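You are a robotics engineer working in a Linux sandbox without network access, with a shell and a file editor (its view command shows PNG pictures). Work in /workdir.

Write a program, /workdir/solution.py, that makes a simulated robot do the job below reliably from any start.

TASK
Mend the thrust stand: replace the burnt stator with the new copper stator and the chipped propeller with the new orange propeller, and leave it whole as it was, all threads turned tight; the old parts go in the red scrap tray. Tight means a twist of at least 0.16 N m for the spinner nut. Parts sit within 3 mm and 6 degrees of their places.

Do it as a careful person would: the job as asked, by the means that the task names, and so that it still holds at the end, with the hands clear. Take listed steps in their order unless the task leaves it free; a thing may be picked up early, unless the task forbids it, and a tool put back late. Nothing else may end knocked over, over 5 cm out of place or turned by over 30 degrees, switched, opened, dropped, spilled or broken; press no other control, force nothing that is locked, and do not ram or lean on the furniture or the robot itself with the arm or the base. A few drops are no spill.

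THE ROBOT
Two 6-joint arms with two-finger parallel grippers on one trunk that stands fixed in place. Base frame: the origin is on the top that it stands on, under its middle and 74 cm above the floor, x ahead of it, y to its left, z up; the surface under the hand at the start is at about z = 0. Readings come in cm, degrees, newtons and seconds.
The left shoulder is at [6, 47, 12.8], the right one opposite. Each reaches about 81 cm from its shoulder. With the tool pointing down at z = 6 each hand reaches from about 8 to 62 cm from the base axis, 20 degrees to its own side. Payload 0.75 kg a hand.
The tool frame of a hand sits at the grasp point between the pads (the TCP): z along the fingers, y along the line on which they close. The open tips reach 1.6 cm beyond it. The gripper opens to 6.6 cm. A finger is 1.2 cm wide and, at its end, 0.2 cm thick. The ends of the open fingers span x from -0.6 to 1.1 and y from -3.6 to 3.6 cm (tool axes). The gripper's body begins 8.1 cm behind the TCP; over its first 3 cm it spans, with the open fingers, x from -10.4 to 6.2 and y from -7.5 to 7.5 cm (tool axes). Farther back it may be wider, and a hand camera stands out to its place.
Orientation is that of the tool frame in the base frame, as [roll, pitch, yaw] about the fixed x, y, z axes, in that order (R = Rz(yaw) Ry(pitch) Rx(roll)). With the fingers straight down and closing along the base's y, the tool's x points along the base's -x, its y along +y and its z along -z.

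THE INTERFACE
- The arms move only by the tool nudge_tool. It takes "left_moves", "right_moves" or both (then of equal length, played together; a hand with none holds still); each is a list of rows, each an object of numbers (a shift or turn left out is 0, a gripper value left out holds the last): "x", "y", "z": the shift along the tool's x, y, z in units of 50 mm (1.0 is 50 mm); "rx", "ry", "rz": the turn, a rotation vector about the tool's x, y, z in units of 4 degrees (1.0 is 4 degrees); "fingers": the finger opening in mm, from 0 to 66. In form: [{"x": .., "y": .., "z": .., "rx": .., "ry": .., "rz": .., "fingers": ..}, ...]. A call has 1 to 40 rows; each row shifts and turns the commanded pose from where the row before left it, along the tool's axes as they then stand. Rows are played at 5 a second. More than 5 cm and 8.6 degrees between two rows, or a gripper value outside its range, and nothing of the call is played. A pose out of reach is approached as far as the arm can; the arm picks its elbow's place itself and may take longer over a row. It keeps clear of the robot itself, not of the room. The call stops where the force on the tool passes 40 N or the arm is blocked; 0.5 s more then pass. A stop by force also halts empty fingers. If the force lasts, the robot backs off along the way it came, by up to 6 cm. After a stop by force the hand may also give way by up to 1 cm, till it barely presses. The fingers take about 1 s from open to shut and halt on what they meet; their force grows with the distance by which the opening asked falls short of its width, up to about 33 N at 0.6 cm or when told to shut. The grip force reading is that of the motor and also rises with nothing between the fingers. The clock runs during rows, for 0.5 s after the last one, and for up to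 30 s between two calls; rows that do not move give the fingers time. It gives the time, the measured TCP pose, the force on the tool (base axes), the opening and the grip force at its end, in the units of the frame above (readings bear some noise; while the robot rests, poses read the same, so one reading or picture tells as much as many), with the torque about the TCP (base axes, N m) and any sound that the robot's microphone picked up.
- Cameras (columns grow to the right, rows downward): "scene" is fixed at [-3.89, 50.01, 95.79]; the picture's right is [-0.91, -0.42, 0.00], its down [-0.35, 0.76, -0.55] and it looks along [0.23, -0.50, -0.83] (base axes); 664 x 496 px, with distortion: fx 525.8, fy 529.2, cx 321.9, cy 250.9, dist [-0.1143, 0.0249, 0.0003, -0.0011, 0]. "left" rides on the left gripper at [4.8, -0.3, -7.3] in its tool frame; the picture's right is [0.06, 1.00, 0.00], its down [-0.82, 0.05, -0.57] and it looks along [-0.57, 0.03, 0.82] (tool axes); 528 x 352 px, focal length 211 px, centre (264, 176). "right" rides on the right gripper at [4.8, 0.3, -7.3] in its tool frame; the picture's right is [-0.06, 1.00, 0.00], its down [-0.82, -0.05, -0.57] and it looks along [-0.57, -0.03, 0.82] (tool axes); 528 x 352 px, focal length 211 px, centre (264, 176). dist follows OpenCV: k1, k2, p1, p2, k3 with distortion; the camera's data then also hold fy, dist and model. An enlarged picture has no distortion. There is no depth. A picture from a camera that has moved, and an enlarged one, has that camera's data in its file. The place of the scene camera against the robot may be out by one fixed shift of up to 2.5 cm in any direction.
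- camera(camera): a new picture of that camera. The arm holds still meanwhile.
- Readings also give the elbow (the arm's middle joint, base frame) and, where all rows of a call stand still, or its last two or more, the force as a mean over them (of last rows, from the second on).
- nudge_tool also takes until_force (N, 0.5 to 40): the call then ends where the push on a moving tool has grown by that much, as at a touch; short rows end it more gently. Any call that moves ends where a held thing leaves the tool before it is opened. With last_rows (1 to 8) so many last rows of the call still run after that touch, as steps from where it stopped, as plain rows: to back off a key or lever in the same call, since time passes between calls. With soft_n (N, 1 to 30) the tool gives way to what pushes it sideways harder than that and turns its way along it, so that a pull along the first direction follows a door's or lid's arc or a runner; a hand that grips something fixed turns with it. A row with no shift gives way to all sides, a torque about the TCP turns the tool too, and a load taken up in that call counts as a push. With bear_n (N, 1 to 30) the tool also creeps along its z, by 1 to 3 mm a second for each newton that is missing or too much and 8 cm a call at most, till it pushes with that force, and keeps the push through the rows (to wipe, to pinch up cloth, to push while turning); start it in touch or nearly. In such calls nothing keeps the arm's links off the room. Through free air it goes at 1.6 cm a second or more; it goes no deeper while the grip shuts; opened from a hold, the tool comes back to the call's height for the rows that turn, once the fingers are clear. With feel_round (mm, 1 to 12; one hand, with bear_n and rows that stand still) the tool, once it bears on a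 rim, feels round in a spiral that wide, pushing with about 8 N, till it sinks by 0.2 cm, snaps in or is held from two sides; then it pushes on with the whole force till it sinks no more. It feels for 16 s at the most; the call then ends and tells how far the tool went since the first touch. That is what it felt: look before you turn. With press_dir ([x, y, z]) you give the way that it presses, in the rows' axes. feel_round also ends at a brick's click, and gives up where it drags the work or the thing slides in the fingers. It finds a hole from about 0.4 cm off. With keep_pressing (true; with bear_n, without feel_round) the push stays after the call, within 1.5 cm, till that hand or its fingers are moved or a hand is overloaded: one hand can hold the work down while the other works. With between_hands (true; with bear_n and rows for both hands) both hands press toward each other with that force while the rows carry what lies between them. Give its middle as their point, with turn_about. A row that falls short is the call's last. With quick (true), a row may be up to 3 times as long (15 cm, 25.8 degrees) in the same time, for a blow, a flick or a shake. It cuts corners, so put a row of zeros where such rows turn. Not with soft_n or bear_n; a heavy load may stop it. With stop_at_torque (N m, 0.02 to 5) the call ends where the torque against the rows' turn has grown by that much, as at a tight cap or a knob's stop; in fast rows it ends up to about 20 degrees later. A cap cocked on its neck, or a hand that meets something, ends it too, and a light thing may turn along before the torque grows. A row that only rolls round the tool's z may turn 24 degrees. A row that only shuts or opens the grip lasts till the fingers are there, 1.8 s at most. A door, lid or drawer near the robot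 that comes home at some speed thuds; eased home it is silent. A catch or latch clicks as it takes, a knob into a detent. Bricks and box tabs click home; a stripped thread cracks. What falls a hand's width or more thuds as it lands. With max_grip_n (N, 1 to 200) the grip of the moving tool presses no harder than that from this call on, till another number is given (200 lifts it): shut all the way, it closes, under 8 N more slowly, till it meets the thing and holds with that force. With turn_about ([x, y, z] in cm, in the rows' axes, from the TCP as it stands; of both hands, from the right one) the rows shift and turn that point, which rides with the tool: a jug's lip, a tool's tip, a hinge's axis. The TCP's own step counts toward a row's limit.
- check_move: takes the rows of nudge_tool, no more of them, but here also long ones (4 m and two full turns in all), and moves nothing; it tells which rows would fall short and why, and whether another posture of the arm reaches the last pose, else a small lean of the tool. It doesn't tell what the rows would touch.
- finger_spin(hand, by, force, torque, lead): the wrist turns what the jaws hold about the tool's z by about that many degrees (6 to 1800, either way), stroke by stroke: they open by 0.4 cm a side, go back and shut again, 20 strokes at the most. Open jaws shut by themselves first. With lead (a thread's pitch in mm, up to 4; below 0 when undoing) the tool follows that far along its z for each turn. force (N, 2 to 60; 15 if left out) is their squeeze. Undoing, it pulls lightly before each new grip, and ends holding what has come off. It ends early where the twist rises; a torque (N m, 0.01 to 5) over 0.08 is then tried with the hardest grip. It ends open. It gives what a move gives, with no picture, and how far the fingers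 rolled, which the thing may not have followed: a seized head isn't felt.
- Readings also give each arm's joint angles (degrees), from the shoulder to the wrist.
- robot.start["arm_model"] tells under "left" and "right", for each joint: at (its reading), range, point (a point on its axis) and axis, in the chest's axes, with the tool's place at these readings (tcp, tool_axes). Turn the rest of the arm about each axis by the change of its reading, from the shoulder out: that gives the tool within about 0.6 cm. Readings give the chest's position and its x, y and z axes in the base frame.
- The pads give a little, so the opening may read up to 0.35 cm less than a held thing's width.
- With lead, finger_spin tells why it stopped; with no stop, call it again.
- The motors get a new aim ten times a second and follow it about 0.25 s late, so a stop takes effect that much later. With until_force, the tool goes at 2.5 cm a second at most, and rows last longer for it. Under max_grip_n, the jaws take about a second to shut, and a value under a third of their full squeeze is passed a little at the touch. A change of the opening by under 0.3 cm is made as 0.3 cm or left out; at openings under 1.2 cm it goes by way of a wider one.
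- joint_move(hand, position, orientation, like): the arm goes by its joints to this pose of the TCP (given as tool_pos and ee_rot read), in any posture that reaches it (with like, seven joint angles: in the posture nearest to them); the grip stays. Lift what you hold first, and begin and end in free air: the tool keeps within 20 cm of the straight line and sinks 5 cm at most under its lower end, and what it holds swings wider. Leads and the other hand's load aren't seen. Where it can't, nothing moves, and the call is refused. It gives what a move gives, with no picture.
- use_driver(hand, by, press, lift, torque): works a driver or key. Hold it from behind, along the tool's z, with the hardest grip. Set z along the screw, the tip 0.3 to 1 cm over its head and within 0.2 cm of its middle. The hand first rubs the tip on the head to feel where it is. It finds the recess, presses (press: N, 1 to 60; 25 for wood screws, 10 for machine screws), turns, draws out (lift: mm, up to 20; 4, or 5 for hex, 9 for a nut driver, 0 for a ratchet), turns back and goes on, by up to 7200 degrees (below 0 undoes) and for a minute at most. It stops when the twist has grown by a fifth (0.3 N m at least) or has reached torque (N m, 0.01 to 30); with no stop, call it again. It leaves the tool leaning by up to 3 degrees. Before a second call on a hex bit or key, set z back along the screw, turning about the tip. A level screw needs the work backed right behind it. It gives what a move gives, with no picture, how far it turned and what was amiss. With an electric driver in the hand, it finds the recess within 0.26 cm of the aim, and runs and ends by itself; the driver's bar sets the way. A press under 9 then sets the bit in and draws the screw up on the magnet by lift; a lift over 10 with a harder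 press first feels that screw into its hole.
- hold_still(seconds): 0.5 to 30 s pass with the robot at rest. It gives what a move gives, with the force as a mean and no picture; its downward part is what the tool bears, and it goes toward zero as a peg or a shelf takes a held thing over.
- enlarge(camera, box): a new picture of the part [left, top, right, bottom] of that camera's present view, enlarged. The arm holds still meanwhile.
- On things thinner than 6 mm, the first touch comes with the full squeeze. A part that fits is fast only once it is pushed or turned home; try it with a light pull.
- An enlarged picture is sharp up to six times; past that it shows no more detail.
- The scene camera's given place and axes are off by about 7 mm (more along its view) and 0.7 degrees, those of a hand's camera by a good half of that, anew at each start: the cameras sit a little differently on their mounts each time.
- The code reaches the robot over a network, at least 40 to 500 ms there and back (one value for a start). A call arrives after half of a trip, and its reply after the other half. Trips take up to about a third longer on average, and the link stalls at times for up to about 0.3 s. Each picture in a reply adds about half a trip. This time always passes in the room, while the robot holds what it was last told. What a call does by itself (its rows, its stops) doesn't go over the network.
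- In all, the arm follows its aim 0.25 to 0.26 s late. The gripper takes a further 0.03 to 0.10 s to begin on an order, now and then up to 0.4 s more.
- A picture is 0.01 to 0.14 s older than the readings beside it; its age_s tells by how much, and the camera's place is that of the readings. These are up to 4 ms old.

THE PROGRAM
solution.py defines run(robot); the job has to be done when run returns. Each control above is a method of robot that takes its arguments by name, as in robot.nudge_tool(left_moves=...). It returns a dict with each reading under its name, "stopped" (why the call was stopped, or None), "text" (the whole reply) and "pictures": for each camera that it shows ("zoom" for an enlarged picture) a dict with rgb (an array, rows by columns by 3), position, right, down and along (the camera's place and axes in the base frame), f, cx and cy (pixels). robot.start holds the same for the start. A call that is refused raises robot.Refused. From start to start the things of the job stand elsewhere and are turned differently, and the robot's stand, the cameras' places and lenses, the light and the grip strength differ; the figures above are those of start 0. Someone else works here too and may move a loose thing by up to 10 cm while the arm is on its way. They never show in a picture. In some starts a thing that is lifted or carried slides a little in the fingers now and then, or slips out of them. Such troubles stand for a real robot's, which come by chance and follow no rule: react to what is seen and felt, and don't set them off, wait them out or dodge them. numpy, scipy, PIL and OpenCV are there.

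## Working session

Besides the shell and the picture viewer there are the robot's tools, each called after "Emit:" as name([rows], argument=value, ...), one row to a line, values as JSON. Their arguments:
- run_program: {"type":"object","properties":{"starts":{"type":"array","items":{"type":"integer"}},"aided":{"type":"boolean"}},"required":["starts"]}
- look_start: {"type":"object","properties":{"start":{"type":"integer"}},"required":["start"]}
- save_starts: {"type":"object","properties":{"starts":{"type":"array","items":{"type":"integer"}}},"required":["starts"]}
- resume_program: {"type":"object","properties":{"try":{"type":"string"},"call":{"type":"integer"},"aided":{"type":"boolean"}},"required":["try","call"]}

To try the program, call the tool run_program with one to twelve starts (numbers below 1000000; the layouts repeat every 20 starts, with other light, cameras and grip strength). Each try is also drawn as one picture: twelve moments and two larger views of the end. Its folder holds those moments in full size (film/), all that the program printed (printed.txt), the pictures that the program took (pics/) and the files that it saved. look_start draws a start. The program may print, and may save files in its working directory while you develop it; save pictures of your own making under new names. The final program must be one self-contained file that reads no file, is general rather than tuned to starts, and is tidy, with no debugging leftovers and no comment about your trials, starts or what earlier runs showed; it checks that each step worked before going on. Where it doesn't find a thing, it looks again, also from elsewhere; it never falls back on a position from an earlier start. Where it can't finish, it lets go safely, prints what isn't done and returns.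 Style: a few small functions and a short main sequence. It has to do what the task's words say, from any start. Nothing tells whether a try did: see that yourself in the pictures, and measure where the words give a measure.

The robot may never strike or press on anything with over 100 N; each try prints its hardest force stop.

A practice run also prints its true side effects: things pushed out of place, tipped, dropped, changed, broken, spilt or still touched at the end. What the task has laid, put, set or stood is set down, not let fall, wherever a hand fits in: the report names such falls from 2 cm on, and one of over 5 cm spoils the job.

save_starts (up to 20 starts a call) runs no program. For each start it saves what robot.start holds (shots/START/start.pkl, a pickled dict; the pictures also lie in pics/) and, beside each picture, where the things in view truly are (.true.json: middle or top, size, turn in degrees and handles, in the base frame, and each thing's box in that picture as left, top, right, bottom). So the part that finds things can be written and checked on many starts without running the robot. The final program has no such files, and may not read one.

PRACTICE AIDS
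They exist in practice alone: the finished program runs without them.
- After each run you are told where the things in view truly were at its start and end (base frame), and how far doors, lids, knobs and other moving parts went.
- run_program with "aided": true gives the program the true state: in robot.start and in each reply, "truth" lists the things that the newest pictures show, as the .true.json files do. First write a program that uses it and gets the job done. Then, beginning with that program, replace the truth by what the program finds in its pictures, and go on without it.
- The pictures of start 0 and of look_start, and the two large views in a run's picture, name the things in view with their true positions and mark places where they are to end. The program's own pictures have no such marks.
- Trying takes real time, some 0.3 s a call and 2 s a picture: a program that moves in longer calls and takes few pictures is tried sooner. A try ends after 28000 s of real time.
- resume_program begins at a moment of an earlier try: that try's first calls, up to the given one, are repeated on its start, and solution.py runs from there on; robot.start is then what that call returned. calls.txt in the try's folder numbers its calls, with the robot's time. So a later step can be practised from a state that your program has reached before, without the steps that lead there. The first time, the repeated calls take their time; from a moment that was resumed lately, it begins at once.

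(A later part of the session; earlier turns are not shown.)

View /tmp/m_scene.png

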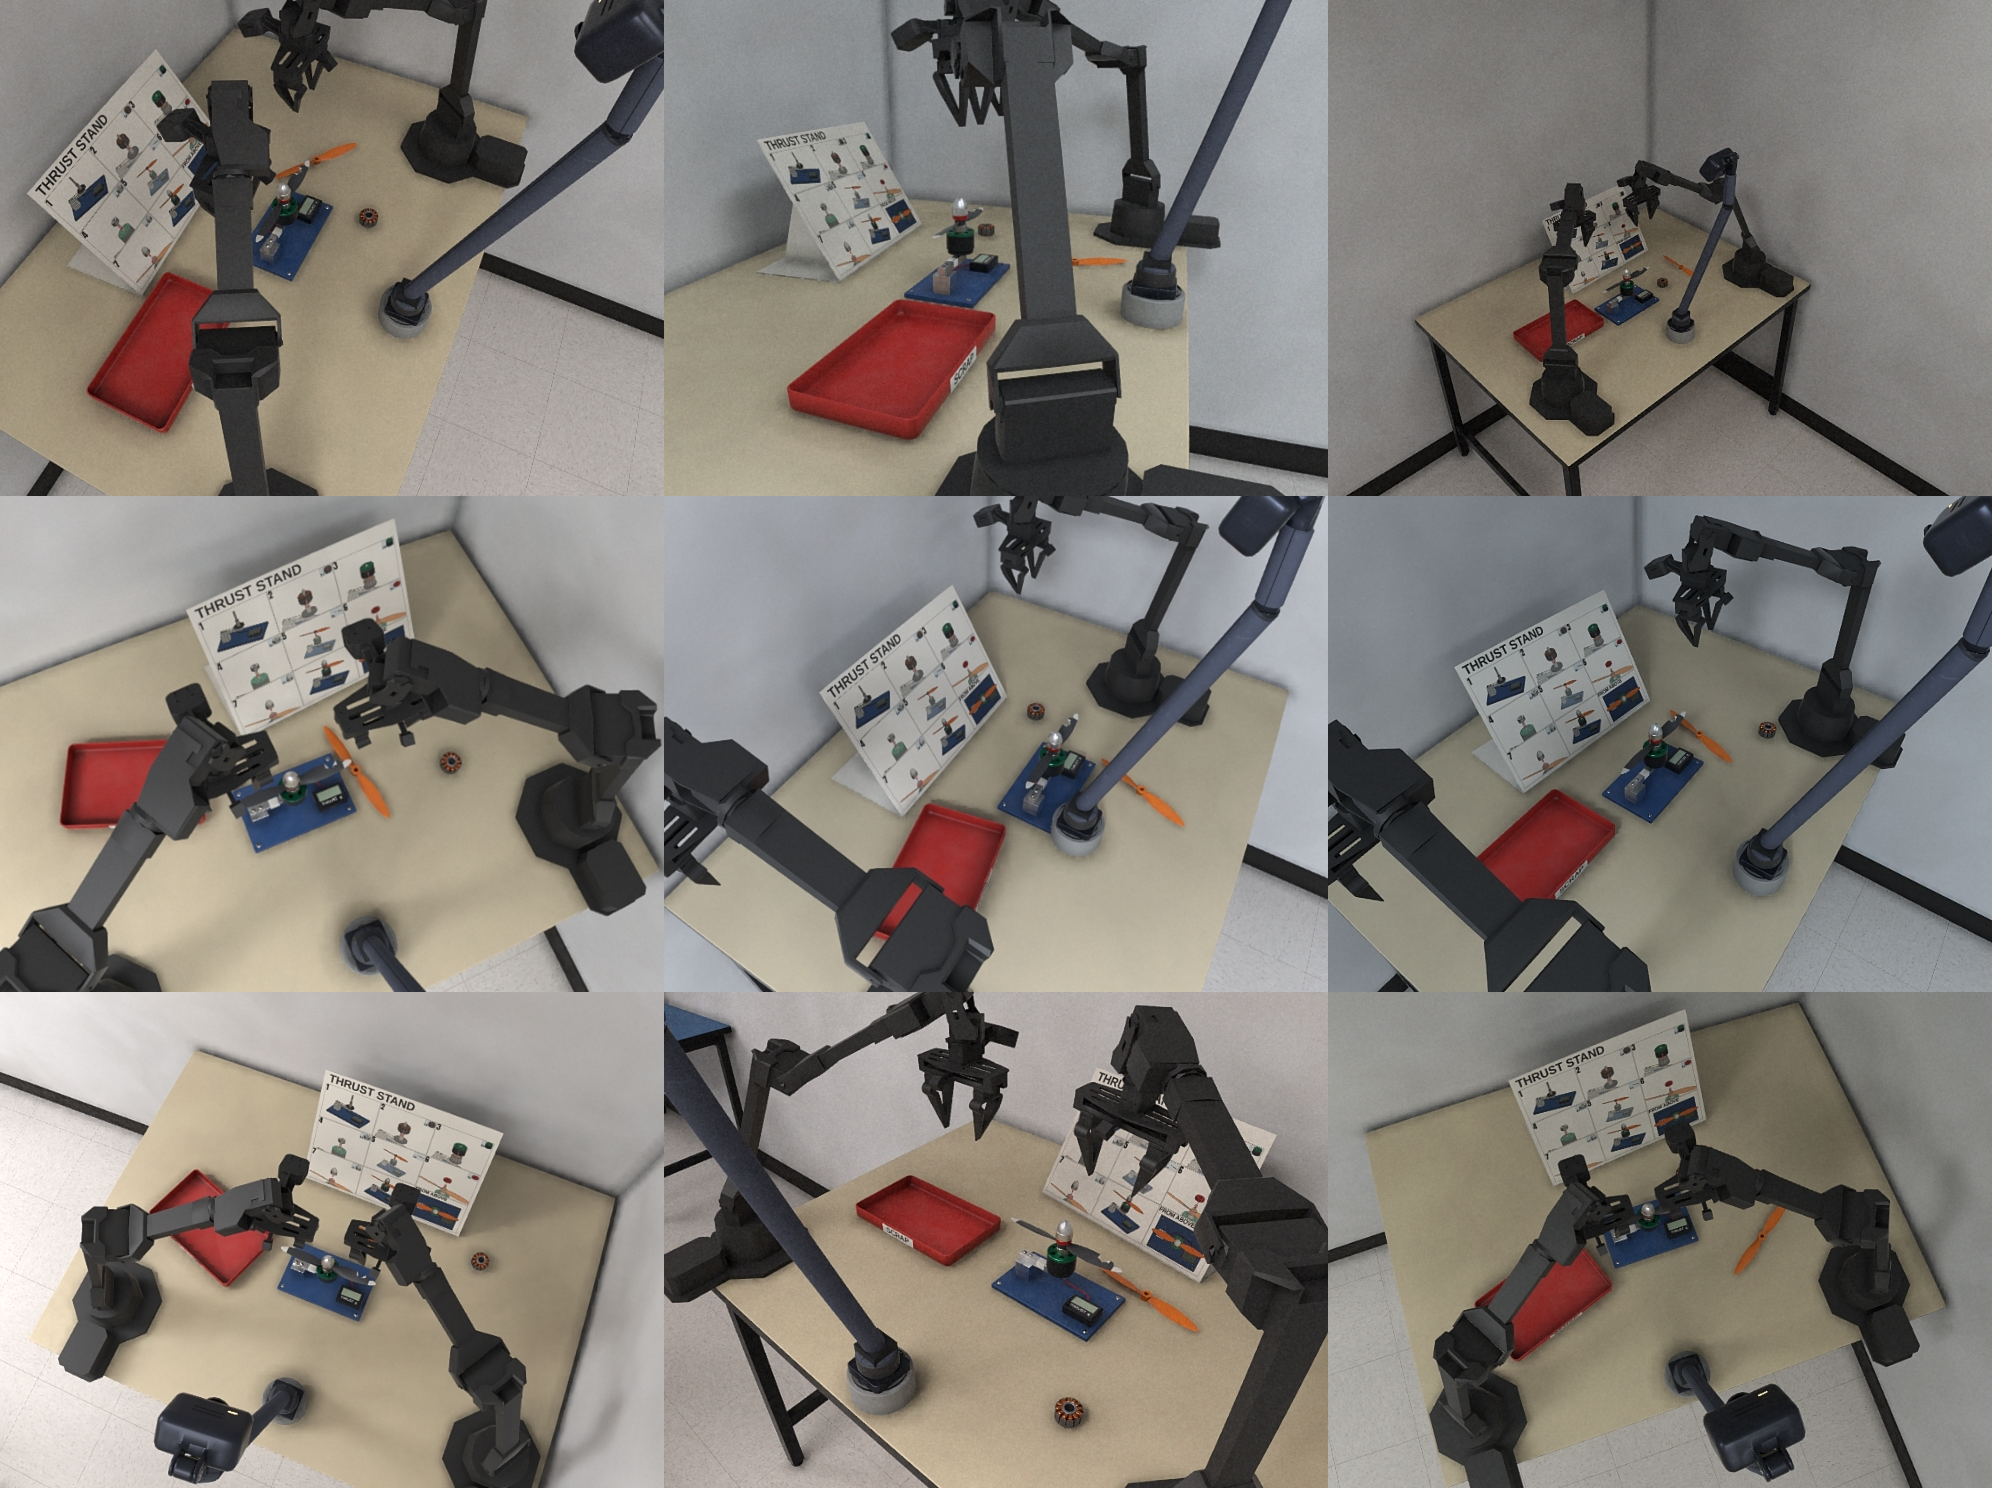

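```bash
cd /workdir; python3 -c "
import json,glob,pickle
for i in range(20):
    d={}
    for c in ['scene','right','left']:
        t=json.load(open(f'shots/{i}/pics/000_{c}.true.json'))
        for o in t['things']:
            if 'centre' in o: d[o['name']]=o
    s=pickle.load(open(f'shots/{i}/start.pkl','rb'))
    g=lambda n:(d[n]['centre'][:2],d[n]['yaw']) if n in d else None
    print(i,'stand',g('spinner nut'),'stat',g('new copper stator'),'prop',g('new orange propeller'),'tray',g('red scrap tray'),'leaf',g('thrust stand leaflet'), set(d)-{'spinner nut','new copper stator','new orange propeller','red scrap tray','thrust stand leaflet','motor bell','knurled drive hub','red prop washer','burnt stator','chipped propeller'})
    print('     L',s['left_tool_pos'],'R',s['right_tool_pos'],s['right_ee_rot'],'sh',s['arm_model']['left']['point'][1],s['arm_model']['right']['point'][1],s['chest position'],'scene',s['pictures']['scene']['position'])
"
```

```text
0 stand ([30.0, -8.0], -90.0) stat ([15.0, -18.6], 33.0) prop ([32.9, -29.7], -126.0) tray ([38.4, 26.3], -89.0) leaf ([60.5, -1.8], -87.0) set()
     L [27.6, 9.04, 31.62] R [30.36, -18.33, 31.61] [-179.5, -0.3, 179.9] sh [6.0, 47.0, 0.0] [6.0, -47.0, 0.0] [0.0, 0.0, 12.8] scene [-3.89 50.01 95.79]
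1 stand ([35.0, -3.0], -90.0) stat ([41.4, -34.5], -23.0) prop ([16.7, -20.3], -155.0) tray ([30.3, 27.8], -89.0) leaf ([67.7, -14.5], -85.0) set()
     L [27.62, 8.97, 31.6] R [31.07, -17.04, 31.61] [-179.6, -0.3, 180.0] sh [6.0, 47.0, 0.0] [6.0, -47.0, 0.0] [-0.01, 0.0, 12.8] scene [-0.99 82.82 37.6 ]
2 stand ([25.0, 2.0], -90.0) stat ([24.6, -16.4], -163.0) prop ([27.2, -30.2], 174.0) tray ([30.5, 29.5], -91.0) leaf ([54.7, -8.5], -88.0) set()
     L [30.07, 18.72, 31.67] R [27.65, -8.85, 31.5] [-179.4, -0.4, -180.0] sh [6.0, 47.0, 0.0] [6.0, -47.0, 0.0] [-0.02, -0.01, 12.8] scene [-108.47  124.99  142.12]
3 stand ([30.0, 2.0], -90.0) stat ([25.1, -29.7], 38.0) prop ([31.2, -11.7], -170.0) tray ([45.2, 29.6], -110.0) leaf ([58.0, -13.1], -84.0) set()
     L [26.25, 12.38, 31.57] R [26.32, -12.2, 31.62] [-179.4, -0.3, 180.0] sh [6.0, 47.0, 0.0] [6.0, -47.0, 0.0] [-0.0, -0.01, 12.8] scene [  0.2    8.52 108.43]
4 stand ([10.0, -8.0], -90.0) stat ([22.1, -26.0], 6.0) prop ([-7.6, -16.7], 159.0) tray ([17.4, 22.1], -79.0) leaf ([40.9, -7.1], -91.0) set()
     L [30.06, 47.05, 32.58] R [28.86, -30.28, 31.73] [-179.8, -0.4, -179.9] sh [6.0, 47.0, 0.0] [6.0, -47.0, 0.0] [0.02, 0.0, 12.79] scene [-13.92  60.88  91.24]
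5 stand ([30.0, -8.0], -90.0) stat ([16.3, -36.5], -48.0) prop ([29.2, -25.9], 162.0) tray ([36.0, 22.4], -90.0) leaf ([58.0, -9.7], -96.0) set()
     L [30.01, 46.97, 32.65] R [28.59, -21.01, 31.64] [-179.7, -0.4, 179.7] sh [6.0, 47.0, 0.0] [6.0, -47.0, 0.0] [-0.01, 0.01, 12.8] scene [-13.95  56.33  87.23]
6 stand ([30.0, 2.0], -90.0) stat ([48.3, -30.6], 60.0) prop ([41.8, -8.7], 69.0) tray ([31.5, 33.8], -110.0) leaf ([62.6, -2.8], -91.0) set()
     L [26.79, 11.24, 31.61] R [27.52, -9.34, 31.55] [-179.4, -0.3, 180.0] sh [6.0, 47.0, 0.0] [6.0, -47.0, 0.0] [-0.01, -0.01, 12.79] scene [-10.56 -13.77 143.18]
7 stand ([35.0, -8.0], -90.0) stat ([14.3, -24.5], 68.0) prop ([44.9, -20.8], 80.0) tray ([35.3, 26.2], -89.0) leaf None set()
     L [27.8, 8.39, 31.54] R [29.68, -19.43, 31.68] [-179.6, -0.3, 180.0] sh [6.0, 47.0, 0.0] [6.0, -47.0, 0.0] [-0.01, 0.0, 12.8] scene [-31.33 -47.96  71.14]
8 stand ([35.0, -3.0], -90.0) stat ([45.2, -15.8], 98.0) prop ([24.5, -28.1], 124.0) tray ([27.5, 25.0], -70.0) leaf ([65.0, -4.5], -84.0) set()
     L [27.3, 9.92, 31.6] R [27.21, -10.07, 31.52] [-179.4, -0.4, -180.0] sh [6.0, 47.0, 0.0] [6.0, -47.0, 0.0] [0.01, -0.01, 12.79] scene [ -6.66  10.93 141.78]
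9 stand ([30.0, -8.0], -90.0) stat ([29.5, -27.5], -164.0) prop ([40.7, -47.4], -25.0) tray ([33.7, 27.4], -85.0) leaf ([51.4, -16.7], -102.0) set()
     L [27.95, 7.82, 31.54] R [25.68, -13.46, 31.59] [-179.5, -0.4, -179.9] sh [6.0, 47.0, 0.0] [6.0, -47.0, 0.0] [0.01, -0.0, 12.8] scene [-96.48 244.83  70.81]
10 stand ([30.0, -8.0], -90.0) stat ([15.7, -11.7], -22.0) prop ([40.4, -37.2], 168.0) tray ([26.4, 26.2], -91.0) leaf ([63.4, -3.7], -89.0) set()
     L [27.11, 10.52, 31.62] R [26.78, -11.18, 31.55] [-179.4, -0.3, 180.0] sh [6.0, 47.0, 0.0] [6.0, -47.0, 0.0] [0.01, 0.01, 12.81] scene [-58.04 103.84 133.08]
11 stand ([30.0, 2.0], -90.0) stat ([17.3, -23.6], 103.0) prop ([12.3, 3.1], -74.0) tray ([43.6, 34.5], -109.0) leaf ([57.7, -5.3], -92.0) set()
     L [30.22, 18.53, 31.63] R [26.94, -10.84, 31.56] [-179.4, -0.3, -180.0] sh [6.0, 47.0, 0.0] [6.0, -47.0, 0.0] [-0.0, 0.02, 12.82] scene [-61.81 124.47 105.86]
12 stand ([35.0, 2.0], -90.0) stat ([49.0, -5.1], 56.0) prop ([23.6, -17.2], -65.0) tray ([38.8, 32.3], -71.0) leaf None set()
     L [27.75, 21.99, 31.67] R [28.32, -6.62, 31.51] [-179.5, -0.3, -180.0] sh [6.0, 47.0, 0.0] [6.0, -47.0, 0.0] [0.01, 0.01, 12.79] scene [-59.1  136.83  57.07]
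13 stand ([35.0, 2.0], -90.0) stat ([37.6, -31.9], -149.0) prop ([10.2, -11.6], -24.0) tray ([33.3, 33.0], -79.0) leaf None set()
     L [26.97, 10.74, 31.61] R [26.76, -11.29, 31.57] [-179.4, -0.3, 180.0] sh [6.0, 47.0, 0.0] [6.0, -47.0, 0.0] [-0.02, 0.0, 12.8] scene [-18.44  55.46  83.25]
14 stand ([30.0, -3.0], -90.0) stat ([25.3, -18.8], 27.0) prop ([20.1, -41.0], 73.0) tray ([38.1, 28.8], -86.0) leaf ([59.0, -14.7], -79.0) set()
     L [25.71, 13.46, 31.65] R [25.59, -13.67, 31.58] [-179.4, -0.4, -180.0] sh [6.0, 47.0, 0.0] [6.0, -47.0, 0.0] [0.0, 0.02, 12.78] scene [-36.93  63.65 113.26]
15 stand ([30.0, -8.0], -90.0) stat ([18.5, -13.0], 28.0) prop ([29.8, -41.6], -5.0) tray ([35.4, 20.8], -68.0) leaf ([62.6, -4.4], -94.0) set()
     L [27.94, 7.94, 31.58] R [30.92, -17.37, 31.59] [-179.4, -0.3, 179.9] sh [6.0, 47.0, 0.0] [6.0, -47.0, 0.0] [-0.01, -0.01, 12.8] scene [-33.64  92.31 145.76]
16 stand ([30.0, -3.0], -90.0) stat ([14.2, -27.2], 12.0) prop ([33.0, -26.1], 3.0) tray ([33.7, 26.5], -115.0) leaf ([64.3, -8.0], -91.0) set()
     L [27.84, 8.2, 31.52] R [26.2, -12.47, 31.62] [-179.5, -0.3, 180.0] sh [6.0, 47.0, 0.0] [6.0, -47.0, 0.0] [-0.0, -0.02, 12.81] scene [-32.75  78.6  107.93]
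17 stand ([35.0, -3.0], -90.0) stat ([51.2, -25.8], 79.0) prop ([31.5, -18.2], 157.0) tray ([34.9, 30.6], -120.0) leaf ([63.2, 2.9], -94.0) set()
     L [27.97, 7.98, 31.56] R [26.76, -11.2, 31.58] [-179.5, -0.3, -179.9] sh [6.0, 47.0, 0.0] [6.0, -47.0, 0.0] [0.01, -0.01, 12.79] scene [-23.83 116.3   53.36]
18 stand ([30.0, -8.0], -90.0) stat ([9.8, -28.3], 59.0) prop ([38.0, -24.4], -133.0) tray ([31.2, 28.0], -79.0) leaf ([64.1, -15.1], -97.0) set()
     L [30.01, 47.01, 32.65] R [30.26, -18.49, 31.6] [-179.5, -0.3, 180.0] sh [6.0, 47.0, 0.0] [6.0, -47.0, 0.0] [-0.0, 0.0, 12.8] scene [-16.94  76.22  74.73]
19 stand ([35.0, -3.0], -90.0) stat ([26.2, -23.3], -33.0) prop ([23.8, -33.8], -156.0) tray ([33.5, 24.9], -80.0) leaf None set()
     L [26.65, 11.49, 31.63] R [25.8, -13.27, 31.6] [-179.5, -0.3, -179.9] sh [6.0, 47.0, 0.0] [6.0, -47.0, 0.0] [-0.02, 0.02, 12.82] scene [ -5.26  85.05 105.06]
```

```bash
cd /workdir; cat > solution.py <<'EOF'
import numpy as np, time
from scipy.spatial.transform import Rotation as Rot
from PIL import Image
def pose(r,h):
    return np.array(r[h+'_tool_pos']), Rot.from_euler('xyz',r[h+'_ee_rot'],degrees=True).as_matrix()
def rows(p0,R0,p1,R1,f=None):
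    rv=Rot.from_matrix(R0.T@R1).as_rotvec(degrees=True)
    n=int(max(1,np.ceil(np.linalg.norm(p1-p0)/2.5),np.ceil(np.linalg.norm(rv)/7)))
    out=[];R=R0
    for i in range(n):
        d=R.T@(p1-p0)/n/5
        row=dict(x=d[0],y=d[1],z=d[2],rx=rv[0]/n/4,ry=rv[1]/n/4,rz=rv[2]/n/4)
        if f is not None: row['fingers']=f
        out.append({k:float(v) for k,v in row.items()})
        R=R@Rot.from_rotvec(rv/n,degrees=True).as_matrix()
    return out
DOWN=np.diag([-1.,1,-1])
def run(robot):
    r=robot.start
    print([m for m in dir(robot) if not m.startswith('_')])
    def go(h,p,R,f=None):
        nonlocal r
        p0,R0=pose(r,h)
        t=time.time()
        r=robot.nudge_tool(**{h+'_moves':rows(p0,R0,np.array(p,float),R,f)})
        print('go',h,p,Rot.from_matrix(R).as_euler('xyz',degrees=True).round(1),time.time()-t); print(r['text']); print(list(r['pictures']), [k for k in r])
    def zoom(c,box,name):
        z=robot.enlarge(camera=c,box=box)
        p=z['pictures']['zoom']; print(name,{k:(v if k!='rgb' else v.shape) for k,v in p.items()}); print(z['text'])
        Image.fromarray(p['rgb']).save(name+'.png')
    go('left',[28,35,32],DOWN)
    Ry=lambda a:Rot.from_euler('y',a,degrees=True).as_matrix()
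    go('right',[33,-3,30],Ry(-15)@DOWN)
    zoom('right',[130,20,400,300],'leaf_all')
    go('right',[30,-3,33],Ry(-15)@DOWN,66)
    go('right',[22,-8,19],DOWN)
    zoom('right',[180,50,350,220],'stand1')
    go('right',[17,-8,13],Ry(-35)@DOWN)
    zoom('right',[180,50,350,220],'stand2')
    go('right',[15,-18.6,13],DOWN)
    go('right',[13,-18.6,6],DOWN)
    zoom('right',[200,80,330,210],'stator')
    go('right',[20,-25,13],DOWN)
    go('right',[30.9,-29.7,6],DOWN)
    zoom('right',[200,80,330,210],'prop')
    go('right',[30.9,-29.7,20],DOWN,0)
EOF
```

```text
(no output)
```

Emit:
run_program(starts=[0], aided=true)

```text
start 0: the program ran to its end; ended at 23 s after 15 calls; force stops 0; side effects: none; picture: runs/002_start0/film.png
truly, at the start (base frame, cm): new copper stator middle [15.0, -18.6, 1.2], turned 33.0 degrees; motor bell middle [30.0, -8.0, 8.5], turned -90.0 degrees; knurled drive hub middle [30.0, -8.0, 10.7], turned -90.0 degrees; new orange propeller middle [32.9, -29.7, 0.6], turned -126.0 degrees; red prop washer middle [30.0, -8.0, 12.8], turned -90.0 degrees; spinner nut middle [30.0, -8.0, 14.9], turned -90.0 degrees; burnt stator middle [30.0, -8.0, 7.8], turned -90.0 degrees; chipped propeller middle [30.0, -8.0, 11.9], turned -90.0 degrees; red scrap tray top [38.4, 26.3, 0.4], turned -89.0 degrees; red scrap tray middle [38.4, 26.3, 1.5], turned -89.0 degrees; thrust stand leaflet middle [60.5, -1.8, 13.3], turned -87.0 degrees
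truly, at the end (base frame, cm): new copper stator middle [15.0, -18.6, 1.2], turned 33.0 degrees; motor bell middle [30.0, -8.0, 8.5], turned -90.0 degrees; knurled drive hub middle [30.0, -8.0, 10.7], turned -90.0 degrees; new orange propeller middle [32.9, -29.7, 0.6], turned -126.0 degrees; red prop washer middle [30.0, -8.0, 12.8], turned -90.0 degrees; spinner nut middle [30.0, -8.0, 14.9], turned -90.0 degrees; burnt stator middle [30.0, -8.0, 7.8], turned -90.0 degrees; chipped propeller middle [30.0, -8.0, 11.9], turned -90.0 degrees; red scrap tray top [38.4, 26.3, 0.4], turned -89.0 degrees; red scrap tray middle [38.4, 26.3, 1.5], turned -89.0 degrees; thrust stand leaflet middle [60.5, -1.8, 13.3], turned -87.0 degrees
.02]
left_finger_gap: 6.61
left_grip_force: 0.1
left_joint angles: [27.5, -17.9, 0.0, 91.1, 0.8, 107.3, 27.7]
left_elbow: [2.89, 48.59, 43.2]
right_tool_pos: [30.91, -29.49, 6.66]
right_ee_rot: [179.4, 0.2, -179.6]
right_force: [-5.6, -4.2, -0.4]
right_moment: [-0.14, 0.1, 0.01]
right_finger_gap: 6.61
right_grip_force: 0.0
right_joint angles: [34.9, -1.6, 0.0, 124.6, 0.4, 56.5, 34.2]
right_elbow: [10.19, -44.1, 42.99]
right joints allow a turn about the tool's z of: [140.0, -210.0]
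chest position: [0.0, 0.0, 12.8]
chest axes: [[1.0, 0.0, 0.0], [0.0, 1.0, 0.0], [0.0, 0.0, 1.0]]
[] ['stopped', 'text', 'time_s', 'left_tool_pos', 'left_ee_rot', 'left_force', 'left_moment', 'left_finger_gap', 'left_grip_force', 'left_joint angles', 'left_elbow', 'right_tool_pos', 'right_ee_rot', 'right_force', 'right_moment', 'right_finger_gap', 'right_grip_force', 'right_joint angles', 'right_elbow', "right joints allow a turn about the tool's z of", 'chest position', 'chest axes', 'truth', 'pictures']
prop {'position': array([ 26.25, -29.37,  13.95]), 'right': array([0.0549, 0.9984, 0.0106]), 'down': array([ 0.8141, -0.0509,  0.5785]), 'along': array([ 0.5782, -0.0232, -0.8155]), 'f': 571.9, 'cx': 261.3, 'cy': 259.9, 'age_s': 0.088, 'rgb': (352, 528, 3)}
2.71 times; it has an f, cx and cy of its own
go right [30.9, -29.7, 20] [180.   0. 180.] 1.8719561100006104
time_s: 22.7
left_tool_pos: [28.05, 35.22, 31.86]
left_ee_rot: [-179.5, -0.7, 180.0]
left_force: [2.8, -1.6, 1.4]
left_moment: [0.06, 0.04, 0.03]
left_finger_gap: 6.61
left_grip_force: 0.0
left_joint angles: [27.5, -17.9, 0.0, 91.2, 0.8, 107.2, 27.7]
left_elbow: [2.81, 48.7, 43.18]
right_tool_pos: [31.0, -29.72, 19.1]
right_ee_rot: [-179.6, -0.8, 179.6]
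right_force: [-0.3, 0.6, -4.6]
right_moment: [0.12, -0.07, -0.02]
right_finger_gap: 0.0
right_grip_force: 25.7
right_joint angles: [34.5, -9.3, 0.0, 107.6, 0.2, 82.7, 34.8]
right_elbow: [6.8, -46.4, 43.4]
right joints allow a turn about the tool's z of: [140.0, -210.0]
chest position: [0.0, 0.0, 12.8]
chest axes: [[1.0, 0.0, 0.0], [0.0, 1.0, 0.0], [0.0, 0.0, 1.0]]
[] ['stopped', 'text', 'time_s', 'left_tool_pos', 'left_ee_rot', 'left_force', 'left_moment', 'left_finger_gap', 'left_grip_force', 'left_joint angles', 'left_elbow', 'right_tool_pos', 'right_ee_rot', 'right_force', 'right_moment', 'right_finger_gap', 'right_grip_force', 'right_joint angles', 'right_elbow', "right joints allow a turn about the tool's z of", 'chest position', 'chest axes', 'truth', 'pictures']
```

```bash
cd /workdir; ls -R runs/002_start0; cat runs/002_start0/calls.txt | cut -c1-300; grep -E "^go|right_tool_pos|right_ee|right_force|times|^\['|^leaf|^stand|^stator" runs/002_start0/printed.txt | cut -c1-400
```

```text
runs/002_start0:
calls.txt
film
film.png
leaf_all.png
pics
printed.txt
prop.png
solution.py
stand1.png
stand2.png
stator.png

runs/002_start0/film:
00_0s.png
01_0s.png
02_5s.png
03_5s.png
04_5s.png
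05_12s.png
06_12s.png
07_18s.png
08_18s.png
09_18s.png
10_23s.png
11_23s.png

runs/002_start0/pics:
000_left.json
000_left.png
000_right.json
000_right.png
000_scene.json
000_scene.png
004_zoom.json
004_zoom.png
007_zoom.json
007_zoom.png
010_zoom.json
010_zoom.png
013_zoom.json
013_zoom.png
017_zoom.json
017_zoom.png
1 3.0 s nudge_tool
2 5.2 s nudge_tool
3 5.5 s enlarge
4 6.8 s nudge_tool
5 9.0 s nudge_tool
6 9.3 s enlarge
7 11.6 s nudge_tool
8 11.9 s enlarge
9 14.1 s nudge_tool
10 15.5 s nudge_tool
11 16.0 s enlarge
12 18.1 s nudge_tool
13 20.1 s nudge_tool
14 20.4 s enlarge
15 22.7 s nudge_tool
['Refused', 'start']
go left [28, 35, 32] [180.   0. 180.] 2.5257630348205566
right_tool_pos: [30.36, -18.33, 31.6]
right_ee_rot: [-179.5, -0.4, 179.9]
right_force: [0.9, 1.3, 1.3]
[] ['stopped', 'text', 'time_s', 'left_tool_pos', 'left_ee_rot', 'left_force', 'left_moment', 'left_finger_gap', 'left_grip_force', 'left_joint angles', 'left_elbow', 'right_tool_pos', 'right_ee_rot', 'right_force', 'right_moment', 'right_finger_gap', 'right_grip_force', 'right_joint angles', 'right_elbow', "left joints allow a turn about the tool's z of", 'chest position', 'chest axes', 'truth', 
go right [33, -3, 30] [180.  15. 180.] 1.855034351348877
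right_tool_pos: [32.75, -4.18, 30.19]
right_ee_rot: [-179.9, 14.1, -180.0]
right_force: [-1.9, -3.4, -1.6]
[] ['stopped', 'text', 'time_s', 'left_tool_pos', 'left_ee_rot', 'left_force', 'left_moment', 'left_finger_gap', 'left_grip_force', 'left_joint angles', 'left_elbow', 'right_tool_pos', 'right_ee_rot', 'right_force', 'right_moment', 'right_finger_gap', 'right_grip_force', 'right_joint angles', 'right_elbow', 'right hand out of reach, approached as far as the arm can', "right joints allow a turn abo
leaf_all {'position': array([26.45, -3.9 , 36.22]), 'right': array([0.0612, 0.998 , 0.0149]), 'down': array([ 0.6503, -0.0512,  0.758 ]), 'along': array([ 0.7573, -0.0367, -0.6521]), 'f': 265.5, 'cx': 262.7, 'cy': 196.1, 'age_s': 0.097, 'rgb': (352, 528, 3)}
1.26 times; it has an f, cx and cy of its own
go right [30, -3, 33] [180.  15. 180.] 1.1184780597686768
right_tool_pos: [32.47, -4.13, 30.31]
right_ee_rot: [-179.9, 14.1, -179.9]
right_force: [-1.2, -2.8, -0.3]
[] ['stopped', 'text', 'time_s', 'left_tool_pos', 'left_ee_rot', 'left_force', 'left_moment', 'left_finger_gap', 'left_grip_force', 'left_joint angles', 'left_elbow', 'right_tool_pos', 'right_ee_rot', 'right_force', 'right_moment', 'right_finger_gap', 'right_grip_force', 'right_joint angles', 'right_elbow', 'right hand out of reach, approached as far as the arm can', "right joints allow a turn abo
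go right [22, -8, 19] [180.   0. 180.] 1.8824737071990967
right_tool_pos: [22.29, -7.67, 18.24]
right_ee_rot: [-178.7, -0.1, 179.7]
right_force: [4.2, 8.7, 1.7]
[] ['stopped', 'text', 'time_s', 'left_tool_pos', 'left_ee_rot', 'left_force', 'left_moment', 'left_finger_gap', 'left_grip_force', 'left_joint angles', 'left_elbow', 'right_tool_pos', 'right_ee_rot', 'right_force', 'right_moment', 'right_finger_gap', 'right_grip_force', 'right_joint angles', 'right_elbow', "right joints allow a turn about the tool's z of", 'chest position', 'chest axes', 'truth',
stand1 {'position': array([17.58, -7.27, 25.61]), 'right': array([ 0.0669,  0.9975, -0.0212]), 'down': array([ 0.8174, -0.0426,  0.5745]), 'along': array([ 0.5721, -0.0557, -0.8183]), 'f': 437.3, 'cx': 261.9, 'cy': 260.9, 'age_s': 0.118, 'rgb': (352, 528, 3)}
2.07 times; it has an f, cx and cy of its own
go right [17, -8, 13] [180.  35. 180.] 1.6900582313537598
right_tool_pos: [16.74, -8.03, 14.2]
right_ee_rot: [177.4, 35.0, 178.6]
right_force: [0.2, 2.5, 3.4]
[] ['stopped', 'text', 'time_s', 'left_tool_pos', 'left_ee_rot', 'left_force', 'left_moment', 'left_finger_gap', 'left_grip_force', 'left_joint angles', 'left_elbow', 'right_tool_pos', 'right_ee_rot', 'right_force', 'right_moment', 'right_finger_gap', 'right_grip_force', 'right_joint angles', 'right_elbow', "right joints allow a turn about the tool's z of", 'chest position', 'chest axes', 'truth',
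stand2 {'position': array([ 8.75, -7.93, 17.5 ]), 'right': array([0.0467, 0.9964, 0.0716]), 'down': array([ 0.3361, -0.0832,  0.9381]), 'along': array([ 0.9407, -0.0197, -0.3388]), 'f': 437.3, 'cx': 261.9, 'cy': 260.9, 'age_s': 0.113, 'rgb': (352, 528, 3)}
2.07 times; it has an f, cx and cy of its own
go right [15, -18.6, 13] [180.   0. 180.] 1.846808671951294
right_tool_pos: [15.29, -18.36, 12.39]
right_ee_rot: [-178.9, 0.9, -179.8]
right_force: [1.8, 6.8, 0.4]
[] ['stopped', 'text', 'time_s', 'left_tool_pos', 'left_ee_rot', 'left_force', 'left_moment', 'left_finger_gap', 'left_grip_force', 'left_joint angles', 'left_elbow', 'right_tool_pos', 'right_ee_rot', 'right_force', 'right_moment', 'right_finger_gap', 'right_grip_force', 'right_joint angles', 'right_elbow', "right joints allow a turn about the tool's z of", 'chest position', 'chest axes', 'truth',
go right [13, -18.6, 6] [180.   0. 180.] 1.2395880222320557
right_tool_pos: [12.86, -18.65, 6.96]
right_ee_rot: [178.8, -0.2, -179.9]
right_force: [1.7, 1.9, 2.5]
[] ['stopped', 'text', 'time_s', 'left_tool_pos', 'left_ee_rot', 'left_force', 'left_moment', 'left_finger_gap', 'left_grip_force', 'left_joint angles', 'left_elbow', 'right_tool_pos', 'right_ee_rot', 'right_force', 'right_moment', 'right_finger_gap', 'right_grip_force', 'right_joint angles', 'right_elbow', "right joints allow a turn about the tool's z of", 'chest position', 'chest axes', 'truth',
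stator {'position': array([  8.17, -18.56,  14.28]), 'right': array([0.0592, 0.998 , 0.02  ]), 'down': array([ 0.8189, -0.06  ,  0.5709]), 'along': array([ 0.5709, -0.0175, -0.8208]), 'f': 571.9, 'cx': 261.3, 'cy': 259.9, 'age_s': 0.096, 'rgb': (352, 528, 3)}
2.71 times; it has an f, cx and cy of its own
go right [20, -25, 13] [180.   0. 180.] 1.8967344760894775
right_tool_pos: [19.5, -25.4, 11.68]
right_ee_rot: [-178.6, -1.1, 179.7]
right_force: [-1.1, 0.2, -4.3]
[] ['stopped', 'text', 'time_s', 'left_tool_pos', 'left_ee_rot', 'left_force', 'left_moment', 'left_finger_gap', 'left_grip_force', 'left_joint angles', 'left_elbow', 'right_tool_pos', 'right_ee_rot', 'right_force', 'right_moment', 'right_finger_gap', 'right_grip_force', 'right_joint angles', 'right_elbow', "right joints allow a turn about the tool's z of", 'chest position', 'chest axes', 'truth',
go right [30.9, -29.7, 6] [180.   0. 180.] 2.471264600753784
right_tool_pos: [30.91, -29.49, 6.66]
right_ee_rot: [179.4, 0.2, -179.6]
right_force: [-5.6, -4.2, -0.4]
[] ['stopped', 'text', 'time_s', 'left_tool_pos', 'left_ee_rot', 'left_force', 'left_moment', 'left_finger_gap', 'left_grip_force', 'left_joint angles', 'left_elbow', 'right_tool_pos', 'right_ee_rot', 'right_force', 'right_moment', 'right_finger_gap', 'right_grip_force', 'right_joint angles', 'right_elbow', "right joints allow a turn about the tool's z of", 'chest position', 'chest axes', 'truth',
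2.71 times; it has an f, cx and cy of its own
go right [30.9, -29.7, 20] [180.   0. 180.] 1.8719561100006104
right_tool_pos: [31.0, -29.72, 19.1]
right_ee_rot: [-179.6, -0.8, 179.6]
right_force: [-0.3, 0.6, -4.6]
[] ['stopped', 'text', 'time_s', 'left_tool_pos', 'left_ee_rot', 'left_force', 'left_moment', 'left_finger_gap', 'left_grip_force', 'left_joint angles', 'left_elbow', 'right_tool_pos', 'right_ee_rot', 'right_force', 'right_moment', 'right_finger_gap', 'right_grip_force', 'right_joint angles', 'right_elbow', "right joints allow a turn about the tool's z of", 'chest position', 'chest axes', 'truth',
```

View /workdir/runs/002_start0/film.png

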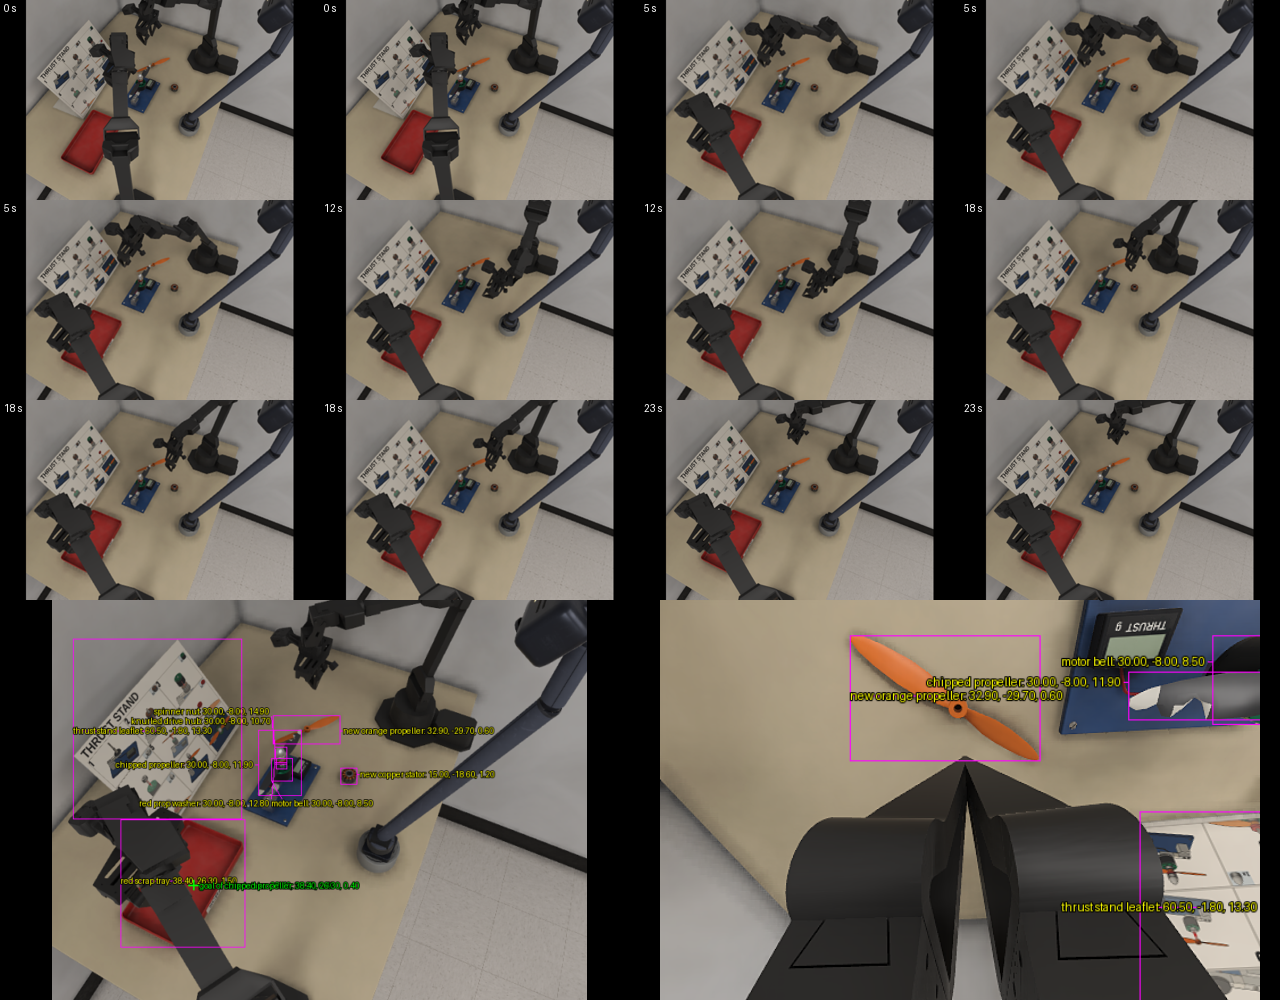

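```bash
cd /workdir/runs/002_start0; python3 -c "
from PIL import Image
ims=[Image.open(n+'.png').rotate(180) for n in ['leaf_all','stand1','stand2','stator','prop']]
M=Image.new('RGB',(528*3,352*2))
for i,m in enumerate(ims): M.paste(m,((i%3)*528,(i//3)*352))
M.save('/tmp/m.png')"
```

```text
(no output)
```

View /tmp/m.png

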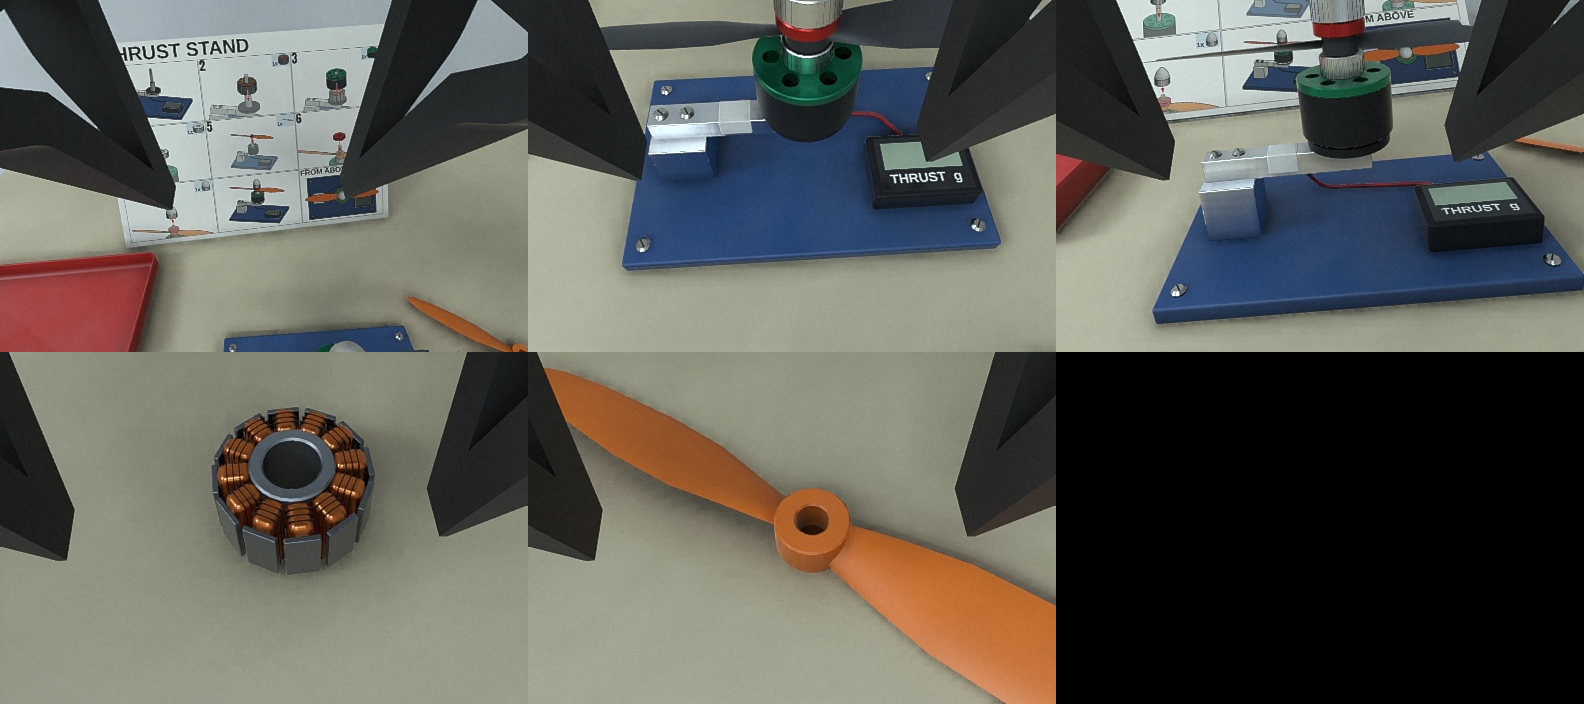

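```bash
cd /workdir; python3 - <<'EOF'
s=open('solution.py').read()
i=s.index("    go('left',[28,35,32],DOWN)")
s=s[:i].replace("print(r['text']); print(list(r['pictures']), [k for k in r])","print(r['right_tool_pos'],r['right_ee_rot'],r['stopped'])")+'''
    go('left',[28,35,32],DOWN)
    Ry=lambda a:Rot.from_euler('y',a,degrees=True).as_matrix()
    def zoom_at(c,P,half,name):
        z=robot.camera(camera=c) if c not in cache else cache[c]
        cache[c]=z
        p=z['pictures'][c]; d=np.array(P)-p['position']
        u=p['cx']+p['f']*(d@p['right'])/(d@p['along']); v=p['cy']+p['f']*(d@p['down'])/(d@p['along'])
        h=half*p['f']/(d@p['along'])
        zoom(c,[int(max(0,u-1.5*h)),int(max(0,v-h)),int(min(528,u+1.5*h)),int(min(352,v+h))],name)
    cache={}
    go('right',[28,-8,27],DOWN)
    go('right',[33,-5,24],Ry(-50)@DOWN)
    z=robot.camera(camera='right'); Image.fromarray(z['pictures']['right']['rgb']).save('full.png')
    for i,(u,v) in enumerate([(a,b) for b in (20,80,140) for a in (170,260,350)]):
        zoom('right',[u,v,u+105,v+70],'leaf%d'%i)
    go('right',[22,-8,24],DOWN)
    go('right',[18,-8,13],Ry(-55)@DOWN)
    zoom_at('right',[30,-8,14],3.5,'nut')
    zoom_at('right',[30,-8,9],3.5,'bell')
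    zoom_at('right',[30,-8,10],10,'all')
    go('right',[22,-8,24],DOWN)
    go('right',[30,-8,21],DOWN); cache={}
    zoom_at('right',[30,-8,14],3.5,'nut_top')
'''
open('solution.py','w').write(s)
EOF
```

```text
(no output)
```

Emit:
run_program(starts=[0], aided=true)

```text
start 0: the program ran to its end; ended at 25 s after 23 calls; force stops 0; side effects: none; picture: runs/003_start0/film.png
truly, at the start (base frame, cm): new copper stator middle [15.0, -18.6, 1.2], turned 33.0 degrees; motor bell middle [30.0, -8.0, 8.5], turned -90.0 degrees; knurled drive hub middle [30.0, -8.0, 10.7], turned -90.0 degrees; new orange propeller middle [32.9, -29.7, 0.6], turned -126.0 degrees; red prop washer middle [30.0, -8.0, 12.8], turned -90.0 degrees; spinner nut middle [30.0, -8.0, 14.9], turned -90.0 degrees; burnt stator middle [30.0, -8.0, 7.8], turned -90.0 degrees; chipped propeller middle [30.0, -8.0, 11.9], turned -90.0 degrees; red scrap tray top [38.4, 26.3, 0.4], turned -89.0 degrees; red scrap tray middle [38.4, 26.3, 1.5], turned -89.0 degrees; thrust stand leaflet middle [60.5, -1.8, 13.3], turned -87.0 degrees
truly, at the end (base frame, cm): new copper stator middle [15.0, -18.6, 1.2], turned 33.0 degrees; motor bell middle [30.0, -8.0, 8.5], turned -90.0 degrees; knurled drive hub middle [30.0, -8.0, 10.7], turned -90.0 degrees; new orange propeller middle [32.9, -29.7, 0.6], turned -126.0 degrees; red prop washer middle [30.0, -8.0, 12.8], turned -90.0 degrees; spinner nut middle [30.0, -8.0, 14.9], turned -90.0 degrees; burnt stator middle [30.0, -8.0, 7.8], turned -90.0 degrees; chipped propeller middle [30.0, -8.0, 11.9], turned -90.0 degrees; red scrap tray top [38.4, 26.3, 0.4], turned -89.0 degrees; thrust stand leaflet middle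 [60.5, -1.8, 13.3], turned -87.0 degrees; red scrap tray middle [38.4, 26.3, 1.5], turned -89.0 degrees
([0.044, 0.998, 0.046]), 'down': array([ 0.0886, -0.0497,  0.9948]), 'along': array([ 0.9951, -0.0397, -0.0907]), 'f': 1062.0, 'cx': 472.7, 'cy': 181.0, 'age_s': 0.114, 'rgb': (352, 528, 3)}
5.03 times; it has an f, cx and cy of its own
leaf7 {'position': array([24.5, -4.2, 24.8]), 'right': array([0.0473, 0.9976, 0.0506]), 'down': array([ 0.0864, -0.0545,  0.9947]), 'along': array([ 0.9952, -0.0426, -0.0887]), 'f': 1062.0, 'cx': 20.1, 'cy': 181.0, 'age_s': 0.106, 'rgb': (352, 528, 3)}
5.03 times; it has an f, cx and cy of its own
leaf8 {'position': array([24.5 , -4.2 , 24.79]), 'right': array([0.0471, 0.9976, 0.0504]), 'down': array([ 0.0864, -0.0543,  0.9948]), 'along': array([ 0.9952, -0.0425, -0.0887]), 'f': 1062.0, 'cx': -432.5, 'cy': 181.0, 'age_s': 0.094, 'rgb': (352, 528, 3)}
5.03 times; it has an f, cx and cy of its own
go right [22, -8, 24] [180.   0. 180.] 2.3048510551452637
[22.02, -7.82, 22.99] [-178.8, 0.8, -179.6] None
go right [18, -8, 13] [180.  55. 180.] 1.788163185119629
[18.0, -7.89, 14.67] [175.5, 54.3, 175.8] None
nut {'position': array([ 9.37, -7.63, 15.04]), 'right': array([0.0441, 0.9947, 0.0922]), 'down': array([ 8.000e-04, -9.240e-02,  9.957e-01]), 'along': array([ 0.999 , -0.0439, -0.005 ]), 'f': 1032.5, 'cx': 244.4, 'cy': 227.3, 'age_s': 0.098, 'rgb': (352, 528, 3)}
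4.89 times; it has an f, cx and cy of its own
bell {'position': array([ 9.37, -7.64, 15.03]), 'right': array([0.0441, 0.9948, 0.0916]), 'down': array([ 7.000e-04, -9.180e-02,  9.958e-01]), 'along': array([ 0.999 , -0.0439, -0.0048]), 'f': 1042.2, 'cx': 266.5, 'cy': 479.5, 'age_s': 0.103, 'rgb': (352, 528, 3)}
4.93 times; it has an f, cx and cy of its own
all {'position': array([ 9.37, -7.65, 15.01]), 'right': array([0.044 , 0.9948, 0.0911]), 'down': array([ 5.000e-04, -9.120e-02,  9.958e-01]), 'along': array([ 0.999 , -0.0438, -0.0046]), 'f': 362.6, 'cx': 263.1, 'cy': 264.4, 'age_s': 0.085, 'rgb': (352, 528, 3)}
1.72 times; it has an f, cx and cy of its own
go right [22, -8, 24] [180.   0. 180.] 2.095686435699463
[21.81, -8.16, 23.55] [-178.9, 1.3, -179.6] None
go right [30, -8, 21] [180.   0. 180.] 1.2547073364257812
[29.76, -8.08, 21.1] [-179.5, -0.8, 179.8] None
nut_top {'position': array([25.22, -7.72, 28.51]), 'right': array([ 0.0643,  0.9979, -0.0045]), 'down': array([ 0.8246, -0.0506,  0.5635]), 'along': array([ 0.5621, -0.0399, -0.8261]), 'f': 738.5, 'cx': 258.8, 'cy': 389.3, 'age_s': 0.092, 'rgb': (352, 528, 3)}
3.50 times; it has an f, cx and cy of its own
```

```bash
cd /workdir/runs/003_start0; python3 -c "
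from PIL import Image
ims=[Image.open('leaf%d.png'%i).rotate(180) for i in range(8,-1,-1)]
M=Image.new('RGB',(528*3,352*3))
for i,m in enumerate(ims): M.paste(m,((i%3)*528,(i//3)*352))
M.save('/tmp/m.png')
ims=[Image.open(n+'.png').rotate(180) for n in ['full','nut','bell','all','nut_top']]
M=Image.new('RGB',(528*3,352*2))
for i,m in enumerate(ims): M.paste(m,((i%3)*528,(i//3)*352))
M.save('/tmp/m2.png')"
```

```text
(no output)
```

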